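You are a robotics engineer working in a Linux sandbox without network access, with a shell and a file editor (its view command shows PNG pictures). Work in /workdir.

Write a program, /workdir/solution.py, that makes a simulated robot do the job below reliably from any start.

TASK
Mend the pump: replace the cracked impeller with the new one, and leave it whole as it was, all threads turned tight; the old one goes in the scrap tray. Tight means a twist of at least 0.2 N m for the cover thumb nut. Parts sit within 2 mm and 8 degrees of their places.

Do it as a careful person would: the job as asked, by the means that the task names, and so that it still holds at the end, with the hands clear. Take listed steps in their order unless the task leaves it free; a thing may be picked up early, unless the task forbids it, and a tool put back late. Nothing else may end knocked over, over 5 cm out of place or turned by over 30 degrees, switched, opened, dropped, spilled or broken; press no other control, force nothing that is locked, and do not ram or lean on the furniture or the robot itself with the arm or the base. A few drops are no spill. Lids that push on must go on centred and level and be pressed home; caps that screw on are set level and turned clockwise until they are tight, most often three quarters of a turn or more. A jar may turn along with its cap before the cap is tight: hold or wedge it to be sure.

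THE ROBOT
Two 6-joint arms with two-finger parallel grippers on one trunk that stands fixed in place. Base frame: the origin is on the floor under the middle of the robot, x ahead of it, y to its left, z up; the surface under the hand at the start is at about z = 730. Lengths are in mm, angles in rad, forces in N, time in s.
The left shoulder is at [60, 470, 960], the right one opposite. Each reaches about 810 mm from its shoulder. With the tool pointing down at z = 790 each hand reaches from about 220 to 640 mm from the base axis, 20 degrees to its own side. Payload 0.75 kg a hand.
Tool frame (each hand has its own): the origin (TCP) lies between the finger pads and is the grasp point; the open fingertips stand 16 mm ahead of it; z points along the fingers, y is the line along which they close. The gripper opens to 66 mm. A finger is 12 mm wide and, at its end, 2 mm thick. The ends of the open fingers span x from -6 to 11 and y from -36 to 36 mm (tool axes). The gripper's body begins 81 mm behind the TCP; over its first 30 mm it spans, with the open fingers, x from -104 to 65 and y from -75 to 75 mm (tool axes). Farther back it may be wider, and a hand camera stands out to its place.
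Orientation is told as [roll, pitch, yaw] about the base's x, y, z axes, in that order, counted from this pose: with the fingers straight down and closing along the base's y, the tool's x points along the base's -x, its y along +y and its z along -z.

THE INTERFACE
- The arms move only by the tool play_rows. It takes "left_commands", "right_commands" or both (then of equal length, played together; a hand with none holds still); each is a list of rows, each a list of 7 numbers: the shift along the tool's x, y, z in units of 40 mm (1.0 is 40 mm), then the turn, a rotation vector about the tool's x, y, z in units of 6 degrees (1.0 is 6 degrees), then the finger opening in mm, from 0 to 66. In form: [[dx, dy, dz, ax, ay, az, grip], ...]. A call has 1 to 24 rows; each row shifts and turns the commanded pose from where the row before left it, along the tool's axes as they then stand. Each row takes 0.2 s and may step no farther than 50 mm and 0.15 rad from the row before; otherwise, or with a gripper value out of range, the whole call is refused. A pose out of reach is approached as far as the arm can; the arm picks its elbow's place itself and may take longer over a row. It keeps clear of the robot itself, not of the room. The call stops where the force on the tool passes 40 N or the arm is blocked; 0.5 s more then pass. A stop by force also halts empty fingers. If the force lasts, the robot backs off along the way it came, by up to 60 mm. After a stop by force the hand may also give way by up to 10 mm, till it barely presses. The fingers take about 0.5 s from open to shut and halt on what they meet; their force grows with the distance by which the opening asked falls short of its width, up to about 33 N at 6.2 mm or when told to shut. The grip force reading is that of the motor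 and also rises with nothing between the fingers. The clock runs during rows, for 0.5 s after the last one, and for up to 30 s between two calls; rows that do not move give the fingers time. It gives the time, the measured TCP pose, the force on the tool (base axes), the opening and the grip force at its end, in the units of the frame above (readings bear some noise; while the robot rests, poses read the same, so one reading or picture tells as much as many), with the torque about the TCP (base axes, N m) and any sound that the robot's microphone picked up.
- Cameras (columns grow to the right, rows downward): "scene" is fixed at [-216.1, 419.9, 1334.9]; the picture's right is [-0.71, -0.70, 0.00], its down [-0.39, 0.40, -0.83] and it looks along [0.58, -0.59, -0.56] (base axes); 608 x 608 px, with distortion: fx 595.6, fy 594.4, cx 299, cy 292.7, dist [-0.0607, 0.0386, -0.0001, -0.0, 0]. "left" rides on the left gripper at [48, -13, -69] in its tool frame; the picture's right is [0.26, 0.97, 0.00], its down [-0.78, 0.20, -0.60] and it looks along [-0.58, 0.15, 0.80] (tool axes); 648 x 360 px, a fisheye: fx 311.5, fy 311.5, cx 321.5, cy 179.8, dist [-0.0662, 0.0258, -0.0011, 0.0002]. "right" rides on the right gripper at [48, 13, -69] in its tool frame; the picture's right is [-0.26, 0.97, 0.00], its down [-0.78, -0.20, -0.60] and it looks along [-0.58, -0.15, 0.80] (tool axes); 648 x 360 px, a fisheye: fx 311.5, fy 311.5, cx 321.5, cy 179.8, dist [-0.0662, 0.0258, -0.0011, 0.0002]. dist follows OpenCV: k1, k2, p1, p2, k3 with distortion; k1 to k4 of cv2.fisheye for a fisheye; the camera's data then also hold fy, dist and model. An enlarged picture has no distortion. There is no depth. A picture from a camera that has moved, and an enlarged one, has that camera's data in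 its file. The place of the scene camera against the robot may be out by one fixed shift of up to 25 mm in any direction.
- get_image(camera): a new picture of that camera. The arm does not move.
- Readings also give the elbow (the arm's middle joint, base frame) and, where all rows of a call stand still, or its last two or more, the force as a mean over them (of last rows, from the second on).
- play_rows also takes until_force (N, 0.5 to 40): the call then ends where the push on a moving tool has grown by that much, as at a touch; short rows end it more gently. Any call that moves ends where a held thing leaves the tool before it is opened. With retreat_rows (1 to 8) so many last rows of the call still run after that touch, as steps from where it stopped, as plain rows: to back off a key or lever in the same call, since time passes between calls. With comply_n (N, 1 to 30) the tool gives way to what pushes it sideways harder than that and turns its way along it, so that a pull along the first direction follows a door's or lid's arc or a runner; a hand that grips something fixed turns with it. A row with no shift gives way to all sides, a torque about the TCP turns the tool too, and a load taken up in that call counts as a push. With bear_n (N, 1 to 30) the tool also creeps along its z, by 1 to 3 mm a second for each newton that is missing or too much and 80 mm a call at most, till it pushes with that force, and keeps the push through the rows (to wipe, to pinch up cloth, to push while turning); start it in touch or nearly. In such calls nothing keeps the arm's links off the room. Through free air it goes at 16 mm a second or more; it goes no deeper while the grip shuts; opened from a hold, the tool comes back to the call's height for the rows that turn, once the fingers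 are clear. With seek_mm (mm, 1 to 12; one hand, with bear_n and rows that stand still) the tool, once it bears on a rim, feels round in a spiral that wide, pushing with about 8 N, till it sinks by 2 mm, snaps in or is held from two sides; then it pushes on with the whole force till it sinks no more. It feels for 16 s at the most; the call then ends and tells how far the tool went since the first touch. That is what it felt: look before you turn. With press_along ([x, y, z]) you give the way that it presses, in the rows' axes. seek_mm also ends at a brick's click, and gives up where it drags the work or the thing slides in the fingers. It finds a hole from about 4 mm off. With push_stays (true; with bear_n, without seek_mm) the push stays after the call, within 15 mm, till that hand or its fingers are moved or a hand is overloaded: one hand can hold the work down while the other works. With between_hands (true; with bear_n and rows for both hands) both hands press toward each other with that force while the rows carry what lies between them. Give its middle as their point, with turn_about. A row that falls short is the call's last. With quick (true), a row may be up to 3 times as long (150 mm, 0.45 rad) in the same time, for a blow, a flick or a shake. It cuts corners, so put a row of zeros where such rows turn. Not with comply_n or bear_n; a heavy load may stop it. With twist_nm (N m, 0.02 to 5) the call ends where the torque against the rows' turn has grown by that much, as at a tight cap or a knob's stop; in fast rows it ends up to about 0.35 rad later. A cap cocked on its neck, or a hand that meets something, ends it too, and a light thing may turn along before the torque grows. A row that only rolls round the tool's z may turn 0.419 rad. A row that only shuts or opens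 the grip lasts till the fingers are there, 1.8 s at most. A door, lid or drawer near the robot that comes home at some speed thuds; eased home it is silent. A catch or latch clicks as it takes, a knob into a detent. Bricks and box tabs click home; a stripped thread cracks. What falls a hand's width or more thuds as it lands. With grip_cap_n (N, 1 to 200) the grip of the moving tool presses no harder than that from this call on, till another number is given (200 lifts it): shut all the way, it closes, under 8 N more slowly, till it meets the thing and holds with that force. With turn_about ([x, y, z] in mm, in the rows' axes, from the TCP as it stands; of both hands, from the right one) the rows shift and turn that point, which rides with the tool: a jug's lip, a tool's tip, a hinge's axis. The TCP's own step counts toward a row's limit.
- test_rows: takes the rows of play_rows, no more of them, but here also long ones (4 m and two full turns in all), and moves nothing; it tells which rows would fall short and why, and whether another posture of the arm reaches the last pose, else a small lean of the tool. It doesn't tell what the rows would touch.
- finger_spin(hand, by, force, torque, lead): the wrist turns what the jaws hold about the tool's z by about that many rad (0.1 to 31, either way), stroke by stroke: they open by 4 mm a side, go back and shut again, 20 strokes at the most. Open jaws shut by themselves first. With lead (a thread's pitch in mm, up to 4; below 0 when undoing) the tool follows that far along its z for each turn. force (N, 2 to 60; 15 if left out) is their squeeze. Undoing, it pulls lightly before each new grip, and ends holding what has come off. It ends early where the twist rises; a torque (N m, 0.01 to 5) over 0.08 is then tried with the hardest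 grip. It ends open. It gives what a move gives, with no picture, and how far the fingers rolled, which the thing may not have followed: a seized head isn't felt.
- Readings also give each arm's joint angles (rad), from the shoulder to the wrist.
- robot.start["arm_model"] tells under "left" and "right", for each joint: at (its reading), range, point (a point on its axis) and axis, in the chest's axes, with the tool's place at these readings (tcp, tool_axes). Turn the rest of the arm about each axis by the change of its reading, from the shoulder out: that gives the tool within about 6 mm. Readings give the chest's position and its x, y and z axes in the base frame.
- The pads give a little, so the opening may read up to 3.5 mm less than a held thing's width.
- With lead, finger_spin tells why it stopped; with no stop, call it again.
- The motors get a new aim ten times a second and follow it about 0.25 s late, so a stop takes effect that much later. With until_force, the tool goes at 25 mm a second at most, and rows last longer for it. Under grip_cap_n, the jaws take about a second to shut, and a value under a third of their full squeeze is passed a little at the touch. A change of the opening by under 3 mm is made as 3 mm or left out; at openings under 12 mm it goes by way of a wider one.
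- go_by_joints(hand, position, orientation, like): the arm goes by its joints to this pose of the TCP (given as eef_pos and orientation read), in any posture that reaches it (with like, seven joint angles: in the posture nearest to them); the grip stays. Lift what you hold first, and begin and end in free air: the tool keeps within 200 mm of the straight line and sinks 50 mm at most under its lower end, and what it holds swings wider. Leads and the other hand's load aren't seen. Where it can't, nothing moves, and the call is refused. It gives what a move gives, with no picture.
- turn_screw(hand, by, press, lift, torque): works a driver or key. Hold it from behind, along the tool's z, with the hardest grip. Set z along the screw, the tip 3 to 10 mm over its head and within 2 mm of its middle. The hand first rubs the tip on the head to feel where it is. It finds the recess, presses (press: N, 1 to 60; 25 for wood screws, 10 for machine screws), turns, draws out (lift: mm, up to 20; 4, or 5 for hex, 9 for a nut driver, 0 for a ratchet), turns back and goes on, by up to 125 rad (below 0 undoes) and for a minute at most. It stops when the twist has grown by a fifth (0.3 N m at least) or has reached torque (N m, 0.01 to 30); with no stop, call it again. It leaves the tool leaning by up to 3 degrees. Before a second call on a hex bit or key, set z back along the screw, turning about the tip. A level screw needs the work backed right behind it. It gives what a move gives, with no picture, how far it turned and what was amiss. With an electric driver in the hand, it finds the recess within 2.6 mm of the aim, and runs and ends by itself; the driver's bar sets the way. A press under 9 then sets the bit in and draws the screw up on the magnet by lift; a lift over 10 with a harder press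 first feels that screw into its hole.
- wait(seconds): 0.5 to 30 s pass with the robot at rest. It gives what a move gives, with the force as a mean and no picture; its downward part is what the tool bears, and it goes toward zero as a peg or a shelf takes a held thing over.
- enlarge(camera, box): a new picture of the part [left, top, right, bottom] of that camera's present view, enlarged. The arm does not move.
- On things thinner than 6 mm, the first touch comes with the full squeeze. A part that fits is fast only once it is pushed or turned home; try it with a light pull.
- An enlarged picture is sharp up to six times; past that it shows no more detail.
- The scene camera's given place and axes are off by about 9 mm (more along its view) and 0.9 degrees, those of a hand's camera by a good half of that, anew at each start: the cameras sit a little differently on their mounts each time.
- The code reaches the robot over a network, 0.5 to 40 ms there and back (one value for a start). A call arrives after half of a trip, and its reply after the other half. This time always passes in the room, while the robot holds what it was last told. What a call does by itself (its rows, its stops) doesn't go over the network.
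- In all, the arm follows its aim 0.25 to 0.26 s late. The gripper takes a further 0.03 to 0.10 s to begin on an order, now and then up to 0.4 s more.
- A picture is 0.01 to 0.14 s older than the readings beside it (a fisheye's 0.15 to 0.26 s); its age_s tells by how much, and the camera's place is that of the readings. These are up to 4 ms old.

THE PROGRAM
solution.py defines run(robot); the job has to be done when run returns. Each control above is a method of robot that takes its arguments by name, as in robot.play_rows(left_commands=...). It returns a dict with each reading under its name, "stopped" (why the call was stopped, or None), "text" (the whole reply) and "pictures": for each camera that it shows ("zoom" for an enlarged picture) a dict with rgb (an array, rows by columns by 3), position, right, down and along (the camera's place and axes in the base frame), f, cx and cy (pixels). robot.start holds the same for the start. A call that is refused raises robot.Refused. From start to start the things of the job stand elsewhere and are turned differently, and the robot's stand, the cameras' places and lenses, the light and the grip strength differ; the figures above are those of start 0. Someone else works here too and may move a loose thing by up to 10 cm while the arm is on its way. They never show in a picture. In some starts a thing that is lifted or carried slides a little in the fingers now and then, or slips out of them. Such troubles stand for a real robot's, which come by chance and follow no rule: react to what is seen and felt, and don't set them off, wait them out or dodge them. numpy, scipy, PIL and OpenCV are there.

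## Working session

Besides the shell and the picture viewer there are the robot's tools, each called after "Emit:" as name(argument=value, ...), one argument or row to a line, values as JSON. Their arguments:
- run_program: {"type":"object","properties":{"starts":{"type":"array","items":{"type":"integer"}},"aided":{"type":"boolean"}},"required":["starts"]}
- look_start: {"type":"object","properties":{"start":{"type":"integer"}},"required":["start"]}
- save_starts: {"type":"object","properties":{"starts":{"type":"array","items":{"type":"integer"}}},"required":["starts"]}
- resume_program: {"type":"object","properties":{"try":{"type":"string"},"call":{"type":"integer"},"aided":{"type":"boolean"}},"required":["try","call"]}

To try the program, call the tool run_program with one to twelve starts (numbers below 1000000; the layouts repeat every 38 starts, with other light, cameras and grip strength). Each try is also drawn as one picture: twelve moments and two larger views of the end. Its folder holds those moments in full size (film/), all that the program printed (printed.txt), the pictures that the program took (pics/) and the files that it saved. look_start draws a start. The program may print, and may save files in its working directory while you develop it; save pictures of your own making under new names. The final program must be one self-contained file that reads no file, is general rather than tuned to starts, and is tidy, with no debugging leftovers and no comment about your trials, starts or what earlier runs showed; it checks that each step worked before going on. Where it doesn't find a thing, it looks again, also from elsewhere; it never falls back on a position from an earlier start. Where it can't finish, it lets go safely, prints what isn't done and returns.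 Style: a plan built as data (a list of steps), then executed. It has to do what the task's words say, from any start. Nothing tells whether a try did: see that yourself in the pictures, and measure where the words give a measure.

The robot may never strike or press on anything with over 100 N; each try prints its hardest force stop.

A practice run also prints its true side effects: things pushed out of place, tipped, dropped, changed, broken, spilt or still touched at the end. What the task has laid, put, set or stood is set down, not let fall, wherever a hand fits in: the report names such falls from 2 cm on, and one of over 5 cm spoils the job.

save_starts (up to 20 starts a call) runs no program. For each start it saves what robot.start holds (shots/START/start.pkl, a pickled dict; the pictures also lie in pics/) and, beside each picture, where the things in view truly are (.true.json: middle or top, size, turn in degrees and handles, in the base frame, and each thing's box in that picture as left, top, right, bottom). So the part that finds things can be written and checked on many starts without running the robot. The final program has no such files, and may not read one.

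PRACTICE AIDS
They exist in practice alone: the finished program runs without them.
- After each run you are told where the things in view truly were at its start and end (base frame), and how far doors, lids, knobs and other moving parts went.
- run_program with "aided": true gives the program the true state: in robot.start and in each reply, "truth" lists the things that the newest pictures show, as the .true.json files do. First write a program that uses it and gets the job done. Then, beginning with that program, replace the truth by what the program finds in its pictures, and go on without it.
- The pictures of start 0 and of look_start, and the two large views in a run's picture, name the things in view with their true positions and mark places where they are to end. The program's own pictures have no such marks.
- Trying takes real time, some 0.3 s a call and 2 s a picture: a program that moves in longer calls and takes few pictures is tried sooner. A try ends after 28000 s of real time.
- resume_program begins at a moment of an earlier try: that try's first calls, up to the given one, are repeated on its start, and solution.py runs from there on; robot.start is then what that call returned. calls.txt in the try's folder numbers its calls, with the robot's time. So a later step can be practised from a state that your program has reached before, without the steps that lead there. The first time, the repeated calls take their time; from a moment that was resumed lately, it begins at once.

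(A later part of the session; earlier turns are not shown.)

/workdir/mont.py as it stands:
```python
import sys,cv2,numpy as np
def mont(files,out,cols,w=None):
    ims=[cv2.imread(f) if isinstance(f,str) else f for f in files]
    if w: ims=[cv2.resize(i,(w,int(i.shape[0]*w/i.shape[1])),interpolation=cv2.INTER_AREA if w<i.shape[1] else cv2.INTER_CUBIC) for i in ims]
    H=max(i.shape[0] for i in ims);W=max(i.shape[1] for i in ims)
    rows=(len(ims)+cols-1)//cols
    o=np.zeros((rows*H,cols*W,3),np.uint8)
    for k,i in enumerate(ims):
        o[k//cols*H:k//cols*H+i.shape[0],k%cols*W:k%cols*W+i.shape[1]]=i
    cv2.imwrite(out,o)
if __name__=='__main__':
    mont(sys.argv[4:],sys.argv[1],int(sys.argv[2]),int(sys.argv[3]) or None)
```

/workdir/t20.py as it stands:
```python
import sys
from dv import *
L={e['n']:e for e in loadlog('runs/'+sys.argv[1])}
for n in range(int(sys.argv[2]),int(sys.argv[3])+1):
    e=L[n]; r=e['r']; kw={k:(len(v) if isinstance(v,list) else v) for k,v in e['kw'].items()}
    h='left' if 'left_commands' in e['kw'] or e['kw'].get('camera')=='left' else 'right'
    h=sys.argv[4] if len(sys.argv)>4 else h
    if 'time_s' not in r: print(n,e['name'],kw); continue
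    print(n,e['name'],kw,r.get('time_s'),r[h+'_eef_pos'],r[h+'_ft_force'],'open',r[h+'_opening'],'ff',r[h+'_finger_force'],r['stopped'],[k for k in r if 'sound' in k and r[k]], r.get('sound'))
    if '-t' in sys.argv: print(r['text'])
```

```bash
cd /workdir; for s in 1 7 8; do echo == $s; cut -c1-220 runs/025_start$s/dev.txt | tail -45; done
```

```text
== 1
[175 328s] r pump OK 0.88/183 arm [ 0.3 -0.6 -0.5  0.2 -0.   0.2]  
[175 328s] r spot right thumb nut [ 384. -198.] OK 0.71/98 arm [ 0. -0. -0.  0.  0. -0.] (384.5,-198.0,730.0 y-1.0 t0.0) T(388,-179,737 y133 t180)
[175 328s] r spot right thumb nut [ 368. -192.] no 0.15/104 arm [-0.  0.  0. -0. -0.  0.] (368.1,-200.6,730.0 y-0.3 t0.0) T(388,-179,737 y133 t180)
[175 328s] r spot right thumb nut [444. -98.] no 0.23/78 arm [-0. -0. -0.  0.  0. -0.] (438.5,-97.6,730.0 y-0.6 t0.0) T(388,-179,737 y133 t180)
[175 328s] r spot right thumb nut [560.  42.] no 1.00/6 arm [ 0. -0.  0.  0. -0. -0.] (550.0,32.5,730.0 y-0.6 t0.0) T(388,-179,737 y133 t180)
[175 328s] choose right thumb nut 1.92 ('right', array([ 442.45, -172.13,  730.  ]))
[179 334s] r pump no 0.48/69 arm [ 0.2  0.   0.   0.   0.  -0.1]  
[179 334s] r resight right thumb nut OK 0.67/155 arm [-0.  -0.1  0.   0.  -0.  -0. ] (383.8,-197.1,730.0 y-1.0 t0.0) T(388,-179,737 y133 t180)
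[182 336s] r pump no 0.00/0 arm [0. 0. 0. 0. 0. 0.]  
[182 336s] r resight right thumb nut no 0.45/156 arm [ 0.   0.   0.1 -0.   0.  -0. ] (384.4,-197.0,730.0 y-1.0 t0.0) T(388,-179,737 y133 t180)
[182 336s] r spot right thumb nut [ 384. -197.] no 0.45/156 arm [-0.1  0.   0.1 -0.   0.  -0. ] (384.5,-197.0,730.0 y-0.3 t0.0) T(388,-179,737 y133 t180)
[182 336s] r spot right thumb nut [ 376. -145.] no 0.00/48 arm [ 0. -0. -0. -0.  0. -0.] (379.2,-144.0,730.0 y-1.0 t0.0) T(388,-179,737 y133 t180)
[182 336s] r spot right thumb nut [ 378. -123.] no 0.02/46 arm [ 0.  0.  0. -0.  0. -0.] (380.9,-129.0,730.0 y-0.8 t0.0) T(388,-179,737 y133 t180)
[182 336s] r spot right thumb nut [ 376. -173.] no 0.11/86 arm [ 0. -0.  0.  0. -0. -0.] (376.6,-170.7,730.0 y-1.7 t0.0) T(388,-179,737 y133 t180)
[182 336s] TROUBLE lay the right thumb nut aside the right thumb nut is not where it was
[189 347s] r pump OK 0.89/184 arm [ 0.3 -0.4 -0.4  0.1  0.   0.1]  
[189 347s] r spot right thumb nut [ 384. -198.] OK 0.67/99 arm [ 0. -0. -0.  0.  0. -0.] (384.4,-198.0,730.0 y-1.4 t0.0) T(388,-179,737 y133 t180)
[189 347s] r spot right thumb nut [560.  42.] no 1.00/6 arm [ 0. -0.  0.  0. -0. -0.] (550.5,33.1,730.0 y-1.0 t0.0) T(388,-179,737 y133 t180)
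[189 347s] r spot right thumb nut [ 370. -208.] no 0.16/102 arm [-0. -0.  0. -0. -0.  0.] (370.5,-206.9,730.0 y-1.1 t0.0) T(388,-179,737 y133 t180)
[189 347s] r spot right thumb nut [ 390. -214.] no 0.21/99 arm [-0. -0. -0.  0.  0. -0.] (388.2,-213.0,730.0 y-0.9 t0.0) T(388,-179,737 y133 t180)
[189 347s] choose right thumb nut 1.92 ('right', array([ 442.45, -172.13,  730.  ]))
[193 352s] r pump no 0.51/70 arm [ 0.4  0.   0.   0.   0.  -0.1]  
[193 352s] r resight right thumb nut OK 0.60/154 arm [-0. -0.  0.  0. -0. -0.] (384.0,-197.5,730.0 y-1.4 t0.0) T(388,-179,737 y133 t180)
[196 355s] r pump no 0.00/0 arm [0. 0. 0. 0. 0. 0.]  
[196 355s] r resight right thumb nut no 0.42/157 arm [ 0.  0.  0. -0.  0. -0.] (384.3,-197.3,730.0 y-1.4 t0.0) T(388,-179,737 y133 t180)
[196 355s] r spot right thumb nut [ 384. -197.] no 0.40/156 arm [-0.   0.   0.1 -0.  -0.  -0. ] (384.3,-197.3,730.0 y-2.7 t0.0) T(388,-179,737 y133 t180)
[196 355s] r spot right thumb nut [ 376. -153.] no 0.03/49 arm [ 0. -0. -0. -0. -0. -0.] (379.1,-151.8,730.0 y-1.4 t0.0) T(388,-179,737 y133 t180)
[196 355s] r spot right thumb nut [ 378. -133.] no 0.00/47 arm [ 0.  0. -0. -0.  0. -0.] (380.7,-134.7,730.0 y-1.5 t0.0) T(388,-179,737 y133 t180)
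[196 355s] r spot right thumb nut [ 374. -173.] no 0.23/97 arm [ 0.  0.  0. -0.  0. -0.] (376.9,-174.4,730.0 y-2.2 t0.0) T(388,-179,737 y133 t180)
[196 355s] TROUBLE lay the right thumb nut aside the right thumb nut is not where it was
[202 365s] r pump OK 0.88/183 arm [ 0.3 -0.2 -0.5  0.1  0.   0.1]  
[202 365s] r spot right thumb nut [ 384. -198.] OK 0.67/99 arm [ 0. -0. -0.  0.  0. -0.] (384.4,-198.0,730.0 y-1.9 t0.0) T(388,-179,737 y133 t180)
[202 365s] r spot right thumb nut [ 368. -204.] no 0.15/102 arm [-0.  0.  0. -0.  0.  0.] (369.9,-205.6,730.0 y-1.4 t0.0) T(388,-179,737 y133 t180)
[202 365s] r spot right thumb nut [ 390. -214.] no 0.27/96 arm [ 0.  0. -0. -0. -0.  0.] (392.9,-211.0,730.0 y-1.6 t0.0) T(388,-179,737 y133 t180)
[202 365s] r spot right thumb nut [650. -56.] no 0.27/47 arm [ 0. -0.  0.  0. -0. -0.] (651.0,-59.1,730.0 y-1.4 t0.0) T(388,-179,737 y133 t180)
[202 365s] choose right thumb nut 1.92 ('right', array([ 442.45, -172.13,  730.  ]))
[206 370s] r pump no 0.48/70 arm [ 0.1  0.   0.   0.   0.  -0. ]  
[206 370s] r resight right thumb nut OK 0.62/155 arm [-0.  -0.1 -0.   0.  -0.  -0. ] (383.8,-197.5,730.0 y-1.9 t0.0) T(388,-179,737 y133 t180)
[209 373s] r pump no 0.00/3 arm [0. 0. 0. 0. 0. 0.]  
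[209 373s] r resight right thumb nut no 0.39/156 arm [-0.   0.1  0.1 -0.   0.  -0. ] (384.2,-197.9,730.0 y-1.9 t0.0) T(388,-179,737 y133 t180)
[209 373s] r spot right thumb nut [ 384. -197.] no 0.38/157 arm [-0.   0.   0.1 -0.  -0.  -0. ] (384.2,-197.8,730.0 y-2.7 t0.0) T(388,-179,737 y133 t180)
[209 373s] r spot right thumb nut [ 380. -139.] no 0.02/44 arm [ 0. -0. -0.  0.  0. -0.] (383.4,-136.0,730.0 y-1.9 t0.0) T(388,-179,737 y133 t180)
[209 373s] r spot right thumb nut [ 376. -157.] no 0.05/51 arm [ 0. -0. -0.  0.  0. -0.] (379.1,-153.5,730.0 y-2.1 t0.0) T(388,-179,737 y133 t180)
[209 373s] r spot right thumb nut [ 380. -121.] no 0.00/46 arm [ 0. -0.  0.  0.  0. -0.] (382.4,-120.8,730.0 y-1.9 t0.0) T(388,-179,737 y133 t180)
[209 373s] TROUBLE lay the right thumb nut aside the right thumb nut is not where it was
== 7
[211 363s] down cracked impeller 0.24 F=[-4.7, -6.8, 7.2] M=[-0.21, 0.11, -0.02] open=16.7 ff=33.2 lag=[ -3.  17.  -2.   6. -13.  -2.]
[215 367s] r pump OK 0.78/277 arm [ 0.1  0.3 -0.3 -0.1  0.1 -0. ]  
[215 367s] r resight cracked impeller OK 0.90/295 arm [-0.1  0.   0.4  0.1 -0.   0. ] (334.8,-0.5,730.2 y-0.1 t0.0) T(342,-2,752 y0 t0)
[215 367s] choose cracked impeller 12.63 ('left', array([480.39,  38.93, 733.99]))
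[221 378s] l pump OK 0.80/197 arm [ 1.6 -1.1 -0.7  0.2  0.  -0. ]  
[221 378s] l resight cracked impeller no 0.00/266 arm [0. 0. 0. 0. 0. 0.] (334.8,-0.5,730.2 y-0.1 t0.0) T(356,89,752 y3 t0)
[221 378s] l spot cracked impeller [431. -78.] no 0.19/69 arm [-0. -0. -0. -0.  0.  0.] (429.1,-74.5,730.0 y31.2 t0.0) T(356,89,752 y3 t0)
[221 378s] TROUBLE put the cracked impeller in the scrap tray the cracked impeller is not where it was
[229 393s] r pump OK 0.93/469 arm [-0.1 -0.4 -0.4  0.1 -0.   0. ]  
[229 393s] r spot cracked impeller [348.  84.] OK 0.83/181 arm [-0.  0. -0. -0.  0. -0.] (351.0,90.5,730.0 y3.4 t0.0) T(356,89,752 y3 t0)
[229 393s] r spot cracked impeller [456. -56.] no 0.07/34 arm [ 0.  0. -0.  0. -0.  0.] (454.6,-57.6,730.0 y-15.3 t0.0) T(356,89,752 y3 t0)
[229 393s] r spot cracked impeller [312. 110.] no 0.09/100 arm [-0.  0.  0.  0. -0.  0.] (307.9,112.0,730.0 y4.6 t0.0) T(356,89,752 y3 t0)
[229 393s] r spot cracked impeller [342. 280.] no 0.18/90 arm [ 0. -0. -0. -0. -0. -0.] (346.5,277.5,730.0 y31.8 t0.0) T(356,89,752 y3 t0)
[229 393s] choose cracked impeller 12.54 ('left', array([480.39,  38.93, 733.99]))
[234 404s] l pump OK 0.83/193 arm [ 0.8  0.3  0.1 -0.1  0.1 -0. ]  
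[234 404s] l resight cracked impeller OK 0.80/244 arm [-0.1  0.1  1.   0.  -0.2  0. ] (349.1,92.1,730.1 y3.6 t0.0) T(356,89,752 y3 t0)
[237 407s] l pump OK 0.59/204 arm [ 0.6 -0.1  0.1 -0.   0.1  0.1]  
[237 407s] l resight cracked impeller OK 0.73/311 arm [-0.2  0.1  1.   0.1 -0.2  0. ] (349.1,92.1,730.3 y3.7 t0.0) T(356,89,752 y3 t0)
[240 412s]    settled 2 [-0.08 -0.33  0.19] [-0.28 -0.09 -0.1 ]
[241 413s] grip cracked impeller F=[-1.4, 2.2, 0.4] M=[0.06, 0.09, -0.01] open=11.0 ff=32.2 lag=[-1.  4. -4.  2. -7.  3.]
[241 413s] TROUBLE put the cracked impeller in the scrap tray the fingers didn't close on the cracked impeller
[245 420s] choose cracked impeller 12.68 ('left', array([480.39,  38.93, 733.99]))
[248 422s] l pump OK 0.82/173 arm [ 0.4 -0.  -0.  -0.   0.   0. ]  
[248 422s] l resight cracked impeller OK 0.83/251 arm [ 0.  -0.   0.1  0.  -0.  -0. ] (350.1,92.0,730.4 y3.7 t0.0) T(357,89,752 y3 t0)
[251 425s] l pump no 0.58/176 arm [ 0.4  0.1  0.1 -0.   0.  -0. ]  
[251 425s] l resight cracked impeller OK 0.76/310 arm [ 0.   0.   0.6  0.  -0.  -0. ] (350.2,92.0,730.5 y3.7 t0.0) T(357,89,752 y3 t0)
[254 430s]    settled 2 [-0.28  0.49  0.78] [-0.14  0.07  0.07]
[255 431s] grip cracked impeller F=[-2.6, 3.7, -0.6] M=[-0.07, -0.03, 0.02] open=11.0 ff=32.8 lag=[ 0.  2. -3. -5. -5.  7.]
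[255 431s] TROUBLE put the cracked impeller in the scrap tray the fingers didn't close on the cracked impeller
[259 438s] choose cracked impeller 12.71 ('left', array([480.39,  38.93, 733.99]))
[262 440s] l pump OK 0.82/165 arm [ 0.3 -0.  -0.1  0.   0.   0. ]  
[262 440s] l resight cracked impeller OK 0.81/252 arm [-0.  -0.   0.1 -0.  -0.   0. ] (350.5,91.4,730.6 y3.6 t0.0) T(358,88,752 y3 t0)
[265 444s] l pump no 0.57/182 arm [ 0.4  0.1  0.2 -0.   0.1 -0. ]  
[265 444s] l resight cracked impeller OK 0.75/314 arm [ 0.   0.   0.4  0.  -0.  -0. ] (350.8,91.2,730.7 y3.7 t0.0) T(358,88,752 y3 t0)
[269 450s]    settled 3 [0.03 0.43 0.27] [-0.34 -0.15  0.12]
[270 451s] grip cracked impeller F=[-1.1, 0.3, -1.3] M=[0.03, -0.04, -0.05] open=11.0 ff=32.5 lag=[  0.  -0.   3. -10.  -4.   9.]
[270 451s] TROUBLE put the cracked impeller in the scrap tray the fingers didn't close on the cracked impeller
[274 458s] choose cracked impeller 12.73 ('left', array([480.39,  38.93, 733.99]))
[277 460s] l pump OK 0.83/172 arm [ 0.3  0.1 -0.1  0.   0.  -0. ]  
[277 460s] l resight cracked impeller OK 0.79/255 arm [-0.  0.  0.  0.  0.  0.] (350.3,90.7,730.7 y4.1 t0.1) T(358,87,752 y4 t0)
[280 463s] l pump OK 0.64/179 arm [ 0.5 -0.   0.2 -0.   0.1  0. ]  
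[280 463s] l resight cracked impeller OK 0.77/319 arm [-0.  -0.   0.2  0.  -0.  -0. ] (350.4,91.1,730.7 y4.0 t0.1) T(358,87,752 y4 t0)
[285 470s]    settled 4 [0.73 0.37 0.32] [-0.24 -0.15 -0.05]
[286 472s] grip cracked impeller F=[0.6, -2.6, 0.1] M=[0.13, 0.16, 0.02] open=10.9 ff=32.9 lag=[-1.  1. -1. -1. -4. -1.]
[286 472s] TROUBLE put the cracked impeller in the scrap tray the fingers didn't close on the cracked impeller
== 8
[4 13s] l spot pump [545. 109.] no 0.29/479 arm [-0.8  2.3 -1.2  0.2  0.2 -0. ] (535.5,106.1,730.0 y30.4 t0.0) 
[7 18s] l pump OK 0.86/568 arm [-1.9  1.9  0.3  0.1  0.1  4. ]  
[7 18s] l spot new impeller [ 650. -354.] no 0.08/52 arm [-0. -0. -0. -0.  0. -0.] (653.5,-359.7,730.0 y29.7 t0.0) T(473,-46,752 y37 t0)
[7 18s] l spot scrap tray [564. 240.] OK 0.92/93 arm [ 0.   0.1  0.   0.  -0.   0. ] (548.7,238.2,730.0 y-6.0 t0.0) T(542,236,741 y174 t0)
[7 18s] l spot scrap tray [592. 190.] no 0.15/123 arm [ 0.  0.  0.  0. -0.  0.] (600.1,200.7,730.0 y82.9 t0.0) T(542,236,741 y174 t0)
[7 18s] l spot scrap tray [588. 292.] no 0.05/124 arm [-0. -0. -0. -0.  0. -0.] (597.5,277.0,730.0 y84.0 t0.0) T(542,236,741 y174 t0)
[7 18s] l spot scrap tray [518. 206.] no 0.12/70 arm [ 0.  0.  0.  0. -0.  0.] (532.5,220.2,730.0 y23.4 t0.0) T(542,236,741 y174 t0)
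[10 24s] l pump no 0.37/390 arm [-3.5 -0.9  0.1  0.2 -0.6  0.2]  
[10 24s] l spot new impeller [558. 394.] no 0.00/0 arm [0. 0. 0. 0. 0. 0.] (558.0,394.0,730.0 y0.0 t0.0) T(473,-46,752 y37 t0)
[10 24s] l spot new impeller [562. 416.] no 0.00/0 arm [0. 0. 0. 0. 0. 0.] (562.0,416.0,730.0 y0.0 t0.0) T(473,-46,752 y37 t0)
[10 24s] l spot new impeller [650. 390.] no 0.00/9 arm [ 0.  0.  0. -0.  0. -0.] (650.7,389.7,730.0 y-15.2 t0.0) T(473,-46,752 y37 t0)
[10 24s] l spot new impeller [552. 372.] no 0.00/0 arm [0. 0. 0. 0. 0. 0.] (552.0,372.0,730.0 y0.0 t0.0) T(473,-46,752 y37 t0)
[13 31s] l pump OK 0.86/325 arm [ 0.4 -4.9  0.6  0.2  0.4  0.1]  
[13 31s] l spot new impeller [480. -40.] OK 0.86/170 arm [ 0.1 -0.  -0.  -0.  -0.  -0. ] (479.4,-43.2,730.0 y36.6 t0.0) T(473,-46,752 y37 t0)
[13 31s] l spot new impeller [190. -80.] no 0.00/0 arm [0. 0. 0. 0. 0. 0.] (190.0,-80.0,730.0 y0.0 t0.0) T(473,-46,752 y37 t0)
[13 31s] l spot new impeller [440.  96.] no 0.23/83 arm [-0.  0. -0.  0.  0.  0.] (446.0,91.7,730.0 y32.7 t0.0) T(473,-46,752 y37 t0)
[13 31s] l spot new impeller [ 550. -356.] no 0.15/79 arm [-0.  0.  0.  0.  0.  0.] (556.9,-359.3,730.0 y-3.6 t0.0) T(473,-46,752 y37 t0)
[17 41s] r pump OK 0.92/543 arm [-7.9  1.5 -4.8 -1.3 -1.1  2.7]  
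[20 46s] r pump OK 0.90/423 arm [-0.6 -0.9  0.2  0.2  0.1 -0. ]  
[20 46s] DONE find the pump, the new impeller and the scrap tray cpu 19.0
[25 57s] l pump no 0.12/427 arm [ 0.8 -0.  -0.1 -0.   0.1 -0. ]  
[28 63s] l pump OK 0.88/464 arm [-2.7  1.3 -0.1  0.1 -0.2  0. ]  
[31 67s] l pump no 0.11/417 arm [-0.4  0.2 -0.3 -0.1 -0.1  0.1]  
[34 73s] l pump OK 0.85/335 arm [ 0.5 -3.5  0.7  0.2  0.3  0.1]  
[34 73s] TROUBLE unscrew the left thumb nut the pump didn't show as expected
[39 82s] l pump no 0.11/429 arm [ 0.8  0.2  0.1 -0.   0.1 -0.1]  
[42 88s] l pump OK 0.90/401 arm [-2.5  1.2 -0.   0.1 -0.2 -0. ]  
[45 92s] l pump no 0.11/418 arm [-0.3 -0.  -0.2 -0.  -0.   0. ]  
[48 97s] l pump OK 0.85/333 arm [ 0.3 -3.   0.4  0.2  0.2  0.1]  
[48 97s] TROUBLE unscrew the left thumb nut the pump didn't show as expected
[53 106s] l pump no 0.12/425 arm [ 1.   0.3 -0.1 -0.1  0.1 -0.1]  
[56 112s] l pump OK 0.88/408 arm [-2.5  1.2 -0.2  0.1 -0.3 -0. ]  
[59 116s] l pump no 0.10/429 arm [ 0.2  0.1  0.  -0.   0.   0. ]  
[62 122s] l pump OK 0.85/329 arm [ 0.3 -2.8  0.3  0.2  0.2  0.1]  
[62 122s] TROUBLE unscrew the left thumb nut the pump didn't show as expected
[67 131s] l pump no 0.10/425 arm [ 0.6 -0.2  0.2  0.1  0.1 -0. ]  
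[70 137s] l pump OK 0.89/421 arm [-2.4  1.  -0.4  0.1 -0.2 -0. ]  
[73 141s] l pump no 0.08/428 arm [ 0.1  0.2  0.  -0.1 -0.   0. ]  
[76 147s] l pump OK 0.88/330 arm [ 0.1 -2.7  0.3  0.2  0.2  0.1]  
[76 147s] TROUBLE unscrew the left thumb nut the pump didn't show as expected
[81 156s] l pump no 0.11/426 arm [ 0.6 -0.2  0.3  0.1  0.2  0. ]  
[84 162s] l pump OK 0.87/417 arm [-2.3  0.9 -0.4  0.1 -0.2 -0. ]  
[87 166s] l pump no 0.09/419 arm [ 0.1  0.1  0.  -0.   0.   0. ]  
[90 171s] l pump OK 0.88/332 arm [ 0.1 -2.5  0.3  0.1  0.2  0.1]  
[90 171s] TROUBLE unscrew the left thumb nut the pump didn't show as expected
```

```bash
cd /workdir; cut -c1-220 runs/025_start1/dev.txt | grep -n "" | sed -n '/pull/,/TROUBLE lay/p' | tail -50; python t20.py 025_start1 128 150 right | cut -c1-250; echo; cut -c1-220 runs/025_start7/dev.txt | grep -v spot | grep -B12 "down cracked" | head -40; head -12 runs/025_start8/dev.txt | cut -c1-200
```

```text
90:[112 220s] grip right thumb nut F=[0.6, -0.8, 0.5] M=[0.04, 0.08, 0.04] open=24.1 ff=33.1 lag=[  2. -12.   6.  -2.  -3.   3.]
91:[113 223s] stroke 3.57 -0.06 T(450,-59,826 y159 t0) F=[1.1, -0.1, -0.1] M=[-0.06, 0.12, -0.06] open=24.1 ff=32.8 lag=[  2. -13.  11.  -0.  -8.  -7.]
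92:[115 228s]    settled 0 [-0.64 -0.92 -0.59] [0.57 0.18 0.48]
93:[116 229s] grip right thumb nut F=[-0.8, -0.5, -0.1] M=[0.04, 0.06, -0.01] open=24.5 ff=32.9 lag=[  1. -11.   5.  -3.  -2.  -4.]
94:[117 232s] stroke 4.46 -0.03 T(450,-59,827 y122 t0) F=[-3.2, -3.9, 0.5] M=[0.04, -0.05, -0.03] open=24.5 ff=32.8 lag=[  2. -13.  12.  -1.  -9.  -6.]
95:[121 239s]    settled 2 [-0.15 -0.78 -0.79] [ 0.54 -0.25  0.35]
96:[122 240s] grip right thumb nut F=[3.3, 2.5, 0.8] M=[-0.03, 0.0, 0.02] open=24.8 ff=33.0 lag=[  2. -11.  11.  -0.  -1.   3.]
97:[123 243s] stroke 5.35 -0.03 T(450,-59,828 y82 t0) F=[1.7, 1.7, 1.2] M=[0.0, -0.02, -0.03] open=24.8 ff=32.6 lag=[  2. -11.  15.   2.  -7. -12.]
98:[125 248s]    settled 0 [ 1.21  0.91 -1.19] [ 1.05 -0.55  0.91]
99:[126 249s] grip right thumb nut F=[0.6, -0.1, -0.6] M=[0.06, -0.13, 0.01] open=24.5 ff=32.9 lag=[  2. -11.  12.  -1.  -2.  -3.]
100:[127 252s] stroke 6.24 0.01 T(450,-59,828 y42 t1) F=[1.9, 2.3, -0.2] M=[0.09, -0.18, 0.0] open=24.3 ff=32.7 lag=[  1. -12.  14.  -2.  -3. -12.]
101:[128 254s] pull 6.88 T(448,-61,835 y42 t2) F=[-2.9, -2.1, -4.4] M=[0.16, -0.16, -0.03] open=24.3 ff=32.6 lag=[  1. -42.  11.  -0.  -8.  -2.]
102:[129 256s] STOP stopped in row 7 (right hand): the held thing left the tool; the commanded pose is now the measured one
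103:[129 256s] TROUBLE unscrew the right thumb nut stopped in row 7 (right hand): the held thing left the tool; the commanded pose is now the measured one
104:[133 262s] DONE unscrew the right thumb nut cpu 30.72
105:[137 270s] r pump OK 0.93/415 arm [-0.   0.  -0.5  0.2 -0.2  0. ]  
106:[137 270s] r spot right thumb nut [306.  22.] OK 0.90/60 arm [ 0. -0. -0. -0. -0. -0.] (306.5,21.9,730.0 y-0.2 t0.0) T(388,-179,737 y133 t180)
107:[137 270s] r spot right thumb nut [442. -92.] no 0.13/102 arm [-0.  0. -0.  0.  0. -0.] (441.9,-91.3,730.0 y-0.2 t0.0) T(388,-179,737 y133 t180)
108:[137 270s] r spot right thumb nut [392. -56.] no 0.13/100 arm [-0. -0.  0.  0. -0. -0.] (379.0,-53.3,730.0 y-0.4 t0.0) T(388,-179,737 y133 t180)
109:[137 270s] r spot right thumb nut [382.  -6.] no 0.20/41 arm [-0.  0.  0.  0.  0. -0.] (383.0,-3.8,730.0 y-0.0 t0.0) T(388,-179,737 y133 t180)
110:[140 274s] r pump OK 0.90/276 arm [-0.2 -0.4  0.3 -0.  -0.1 -0. ]  
111:[140 274s] r spot right thumb nut [496. -88.] no 0.36/43 arm [ 0.  0.  0.  0. -0.  0.] (494.8,-87.0,730.0 y0.0 t0.0) T(388,-179,737 y133 t180)
112:[140 274s] r spot right thumb nut [444. -90.] no 0.14/60 arm [ 0.  0. -0.  0. -0.  0.] (443.1,-87.5,730.0 y-0.3 t0.0) T(388,-179,737 y133 t180)
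113:[140 274s] r spot right thumb nut [ 616. -172.] no 0.49/62 arm [ 0. -0. -0. -0. -0. -0.] (615.6,-172.1,730.0 y-0.2 t0.0) T(388,-179,737 y133 t180)
114:[140 274s] r spot right thumb nut [506. -74.] no 1.00/5 arm [ 0. -0. -0. -0. -0. -0.] (486.1,-73.9,730.0 y-0.2 t0.0) T(388,-179,737 y133 t180)
115:[143 282s] r pump OK 0.93/455 arm [-0.1 -0.6  0.1  0.2 -0.  -0.1]  
116:[143 282s] r spot right thumb nut [308.  20.] OK 0.82/63 arm [ 0. -0. -0. -0. -0. -0.] (307.9,20.4,730.0 y-0.1 t0.0) T(388,-179,737 y133 t180)
117:[143 282s] r spot right thumb nut [360.  18.] no 0.50/15 arm [ 0. -0. -0. -0. -0.  0.] (368.7,10.5,730.0 y-0.1 t0.0) T(388,-179,737 y133 t180)
118:[143 282s] r spot right thumb nut [446. -96.] no 0.16/102 arm [ 0.  0. -0.  0.  0. -0.] (435.4,-92.6,730.0 y-0.2 t0.0) T(388,-179,737 y133 t180)
119:[143 282s] r spot right thumb nut [468. -96.] no 0.18/109 arm [ 0.  0.  0. -0. -0.  0.] (471.9,-92.5,730.0 y-0.3 t0.0) T(388,-179,737 y133 t180)
120:[146 288s] r pump OK 0.95/322 arm [-0.7 -0.4 -0.1  0.1 -0.3  0.2]  
121:[146 288s] r spot right thumb nut [440. -94.] no 0.09/78 arm [-0.  0.  0. -0.  0.  0.] (443.7,-106.5,730.0 y-0.3 t0.0) T(388,-179,737 y133 t180)
122:[146 288s] r spot right thumb nut [464.  82.] no 0.00/0 arm [0. 0. 0. 0. 0. 0.] (464.0,82.0,730.0 y-0.1 t0.0) T(388,-179,737 y133 t180)
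123:[146 288s] r spot right thumb nut [650. -44.] no 0.40/52 arm [ 0. -0. -0.  0. -0. -0.] (647.9,-50.1,730.0 y0.0 t0.0) T(388,-179,737 y133 t180)
124:[146 288s] r spot right thumb nut [494. -92.] no 0.31/69 arm [ 0.  0. -0.  0. -0. -0.] (486.0,-91.2,730.0 y0.3 t0.0) T(388,-179,737 y133 t180)
125:[149 291s] r pump OK 0.88/296 arm [ 0.5 -1.2  0.1  0.   0.   0.1]  
126:[149 291s] r spot right thumb nut [ 386. -198.] OK 0.67/61 arm [ 0.  0. -0.  0.  0. -0.] (385.1,-197.3,730.0 y-0.0 t0.0) T(388,-179,737 y133 t180)
127:[149 291s] r spot right thumb nut [ 224. -170.] no 0.77/9 arm [-0. -0.  0.  0. -0. -0.] (213.0,-167.0,730.0 y-0.0 t0.0) T(388,-179,737 y133 t180)
128:[149 291s] r spot right thumb nut [170.   8.] no 0.32/46 arm [ 0. -0.  0.  0. -0. -0.] (168.7,18.3,730.0 y-0.0 t0.0) T(388,-179,737 y133 t180)
129:[149 291s] r spot right thumb nut [224. 164.] no 0.53/14 arm [ 0. -0. -0.  0. -0. -0.] (240.1,166.3,730.0 y-0.1 t0.0) T(388,-179,737 y133 t180)
130:[149 291s] choose right thumb nut 1.92 ('right', array([ 442.45, -172.13,  730.  ]))
131:[153 297s] r pump no 0.43/91 arm [-0.1 -0.1 -0.  -0.  -0.   0.1]  
132:[153 297s] r resight right thumb nut OK 0.61/155 arm [-0.2 -0.1  0.   0.  -0.   0. ] (383.9,-196.1,730.0 y-0.0 t0.0) T(388,-179,737 y133 t180)
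133:[156 300s] r pump no 0.00/0 arm [0. 0. 0. 0. 0. 0.]  
134:[156 300s] r resight right thumb nut no 0.52/157 arm [-0.2  0.1  0.4 -0.  -0.  -0. ] (384.2,-195.7,730.0 y-0.0 t0.0) T(388,-179,737 y133 t180)
135:[156 300s] r spot right thumb nut [ 384. -196.] no 0.50/157 arm [-0.2  0.2  0.4 -0.  -0.  -0. ] (384.3,-195.6,730.0 y-0.3 t0.0) T(388,-179,737 y133 t180)
136:[156 300s] r spot right thumb nut [ 380. -136.] no 0.02/47 arm [ 0. -0. -0.  0. -0.  0.] (381.0,-131.8,730.0 y0.5 t0.0) T(388,-179,737 y133 t180)
137:[156 300s] r spot right thumb nut [ 370. -186.] no 0.12/155 arm [-0.  0.  0. -0.  0. -0.] (371.3,-187.7,730.0 y-0.6 t0.0) T(388,-179,737 y133 t180)
138:[156 300s] r spot right thumb nut [ 378. -170.] no 0.11/88 arm [-0.  0.  0. -0. -0. -0.] (378.5,-169.6,730.0 y-0.8 t0.0) T(388,-179,737 y133 t180)
139:[156 300s] TROUBLE lay the right thumb nut aside the right thumb nut is not where it was
128 play_rows {'right_commands': 7} 254.0 [448.2, -68.8, 850.4] [-2.9, -2.1, -4.4] open 24.3 ff 32.6 None [] None
129 play_rows {'right_commands': 7} 256.2 [447.3, -70.2, 865.2] [-6.1, -6.2, -1.2] open 0.0 ff 25.8 stopped in row 7 (right hand): the held thing left the tool; the commanded pose is now the measured one [] None
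130 wait {'seconds': 1.5} 258.2 [447.5, -70.2, 865.4] [-5.8, -4.9, -1.4] open 0.0 ff 25.7 None [] None
131 wait {'seconds': 1.5} 260.2 [447.6, -70.2, 865.6] [-4.9, -4.4, -1.0] open 0.0 ff 25.5 None [] None
132 play_rows {'right_commands': 2, 'grip_cap_n': 200} 261.4 [446.3, -71.7, 861.9] [9.9, 9.7, 0.6] open 12.1 ff 0.0 None [] None
133 play_rows {'right_commands': 3} 262.5 [445.2, -71.8, 862.8] [10.4, 9.7, -1.6] open 12.1 ff 0.1 None [] None
134 play_rows {'right_commands': 3} 263.8 [443.8, -73.5, 864.1] [11.5, 11.9, -0.4] open 66.0 ff 0.1 None [] None
135 play_rows {'right_commands': 22} 268.7 [429.6, -90.4, 910.3] [13.2, 11.2, 0.5] open 66.0 ff 0.1 None [] None
136 wait {'seconds': 0.5} 269.7 [429.5, -90.6, 910.4] [11.1, 11.1, 0.7] open 66.0 ff 0.0 None [] None
137 get_image {'camera': 'right'}
138 play_rows {'right_commands': 12} 273.5 [426.4, -55.0, 912.9] [-11.5, -13.5, -2.6] open 66.0 ff 0.1 None [] None
139 wait {'seconds': 0.5} 274.5 [426.4, -54.9, 912.9] [-11.4, -13.4, -2.5] open 66.0 ff 0.1 None [] None
140 get_image {'camera': 'right'}
141 play_rows {'right_commands': 23} 280.5 [465.4, -91.1, 910.7] [1.7, 1.9, 1.7] open 66.0 ff 0.1 None [] None
142 wait {'seconds': 0.5} 281.5 [465.5, -91.3, 910.5] [1.3, 2.0, 1.6] open 66.0 ff 0.0 None [] None
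143 get_image {'camera': 'right'}
144 play_rows {'right_commands': 17} 286.5 [415.9, -122.8, 1012.2] [9.4, 8.7, 1.3] open 66.0 ff 0.0 None [] None
145 wait {'seconds': 0.5} 287.5 [415.5, -123.0, 1012.4] [7.3, 5.8, 0.9] open 66.0 ff 0.1 None [] None
146 get_image {'camera': 'right'}
147 play_rows {'right_commands': 7} 290.3 [241.1, -142.6, 1015.4] [5.9, 8.1, 1.8] open 66.0 ff 0.1 None [] None
148 wait {'seconds': 0.5} 291.3 [240.9, -142.7, 1015.3] [5.5, 7.8, 2.4] open 66.0 ff 0.1 None [] None
149 get_image {'camera': 'right'}
150 play_rows {'right_commands': 8} 294.8 [387.4, -188.3, 858.2] [-7.1, -5.4, 1.3] open 42.0 ff 0.1 None [] None

[191 336s] DONE lay the cover aside cpu 38.02
[191 336s] choose cracked impeller inf None
[191 336s] choose cracked impeller 4.23 ('right', array([335.  ,   0.85, 730.  ]))
[195 342s] r pump OK 0.82/646 arm [-0.2  0.1  0.3 -0.   0.3 -0. ]  
[198 345s] r pump OK 0.77/678 arm [-0.2  0.2 -0.3 -0.   0.1 -0.1]  
[200 348s]    settled 1 [-0.33  0.4   0.78] [-0.07  0.41  0.4 ]
[201 349s] grip cracked impeller F=[5.1, 5.5, 1.1] M=[-0.12, 0.3, 0.0] open=16.4 ff=33.3 lag=[ -3. -16.   9.   1. -11.  -2.]
[205 354s] r hold cracked impeller 0.76/261 waist [ 2.5  0.1 10.1] change [ 0.4 -0.5  0.2] (446.2,-106.1,845.3 y-0.6 t0.6) T(451,-107,867 y0 t0) open 16.7
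[205 354s] r pump OK 0.95/222 arm [-0.2 -0.1  0.3  0.1  0.1 -0. ]  
[205 354s] choose cracked impeller 3.6 ('right', array([335.  ,   0.85, 730.  ]))
[209 359s] r hold cracked impeller 0.76/261 waist [2.5 0.1 9.9] change [-0.   0.1  0. ] (335.8,0.5,756.7 y0.1 t0.3) T(341,0,779 y0 t0) open 16.7
[209 359s] r pump OK 0.71/244 arm [ 0.5  1.7 -0.3 -0.2 -0.  -0. ]  
[211 363s] down cracked impeller 0.24 F=[-4.7, -6.8, 7.2] M=[-0.21, 0.11, -0.02] open=16.7 ff=33.2 lag=[ -3.  17.  -2.   6. -13.  -2.]
[0 0s] l spot pump [528. 116.] OK 0.88/320 arm [-6.9 -2.5 13.4  1.9  2.4 -0.9] (513.1,112.6,730.7 y3.8 t0.1) 
[0 0s] l spot pump [480. 126.] no 0.22/302 arm [-0.1  5.1 -1.9 -1.2 -0.6 -0.6] (481.3,122.5,729.8 y-45.1 t0.0) 
[0 0s] l spot pump [518. 164.] no 0.30/314 arm [-0.3  6.3  6.8 -1.2  1.  -0.8] (516.7,158.1,729.7 y2.6 t0.0) 
[0 0s] l spot pump [572. 138.] no 0.31/315 arm [-11.3  -1.7   5.1   1.6  -0.8  -1.3] (558.9,134.7,729.6 y-85.2 t0.1) 
[4 13s] l spot pump [497.  99.] OK 0.87/491 arm [ 1.4 -1.   0.7  0.3  0.5  0. ] (507.2,97.5,729.9 y3.9 t0.1) 
[4 13s] l spot pump [545. 109.] no 0.29/479 arm [-0.8  2.3 -1.2  0.2  0.2 -0. ] (535.5,106.1,730.0 y30.4 t0.0) 
[7 18s] l pump OK 0.86/568 arm [-1.9  1.9  0.3  0.1  0.1  4. ]  
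[7 18s] l spot new impeller [ 650. -354.] no 0.08/52 arm [-0. -0. -0. -0.  0. -0.] (653.5,-359.7,730.0 y29.7 t0.0) T(473,-46,752 y37 t0)
[7 18s] l spot scrap tray [564. 240.] OK 0.92/93 arm [ 0.   0.1  0.   0.  -0.   0. ] (548.7,238.2,730.0 y-6.0 t0.0) T(542,236,741 y174 t0)
[7 18s] l spot scrap tray [592. 190.] no 0.15/123 arm [ 0.  0.  0.  0. -0.  0.] (600.1,200.7,730.0 y82.9 t0.0) T(542,236,741 y174 t0)
[7 18s] l spot scrap tray [588. 292.] no 0.05/124 arm [-0. -0. -0. -0.  0. -0.] (597.5,277.0,730.0 y84.0 t0.0) T(542,236,741 y174 t0)
[7 18s] l spot scrap tray [518. 206.] no 0.12/70 arm [ 0.  0.  0.  0. -0.  0.] (532.5,220.2,730.0 y23.4 t0.0) T(542,236,741 y174 t0)
```

```bash
cd /workdir; python mont.py v/a.png 2 800 runs/025_start8/fit0007.jpg runs/025_start8/fit0010.jpg runs/025_start8/fit0025.jpg runs/025_start1/fit0182.jpg runs/025_start1/fit0179.jpg runs/025_start7/fit0237.jpg
```

```text
(no output)
```

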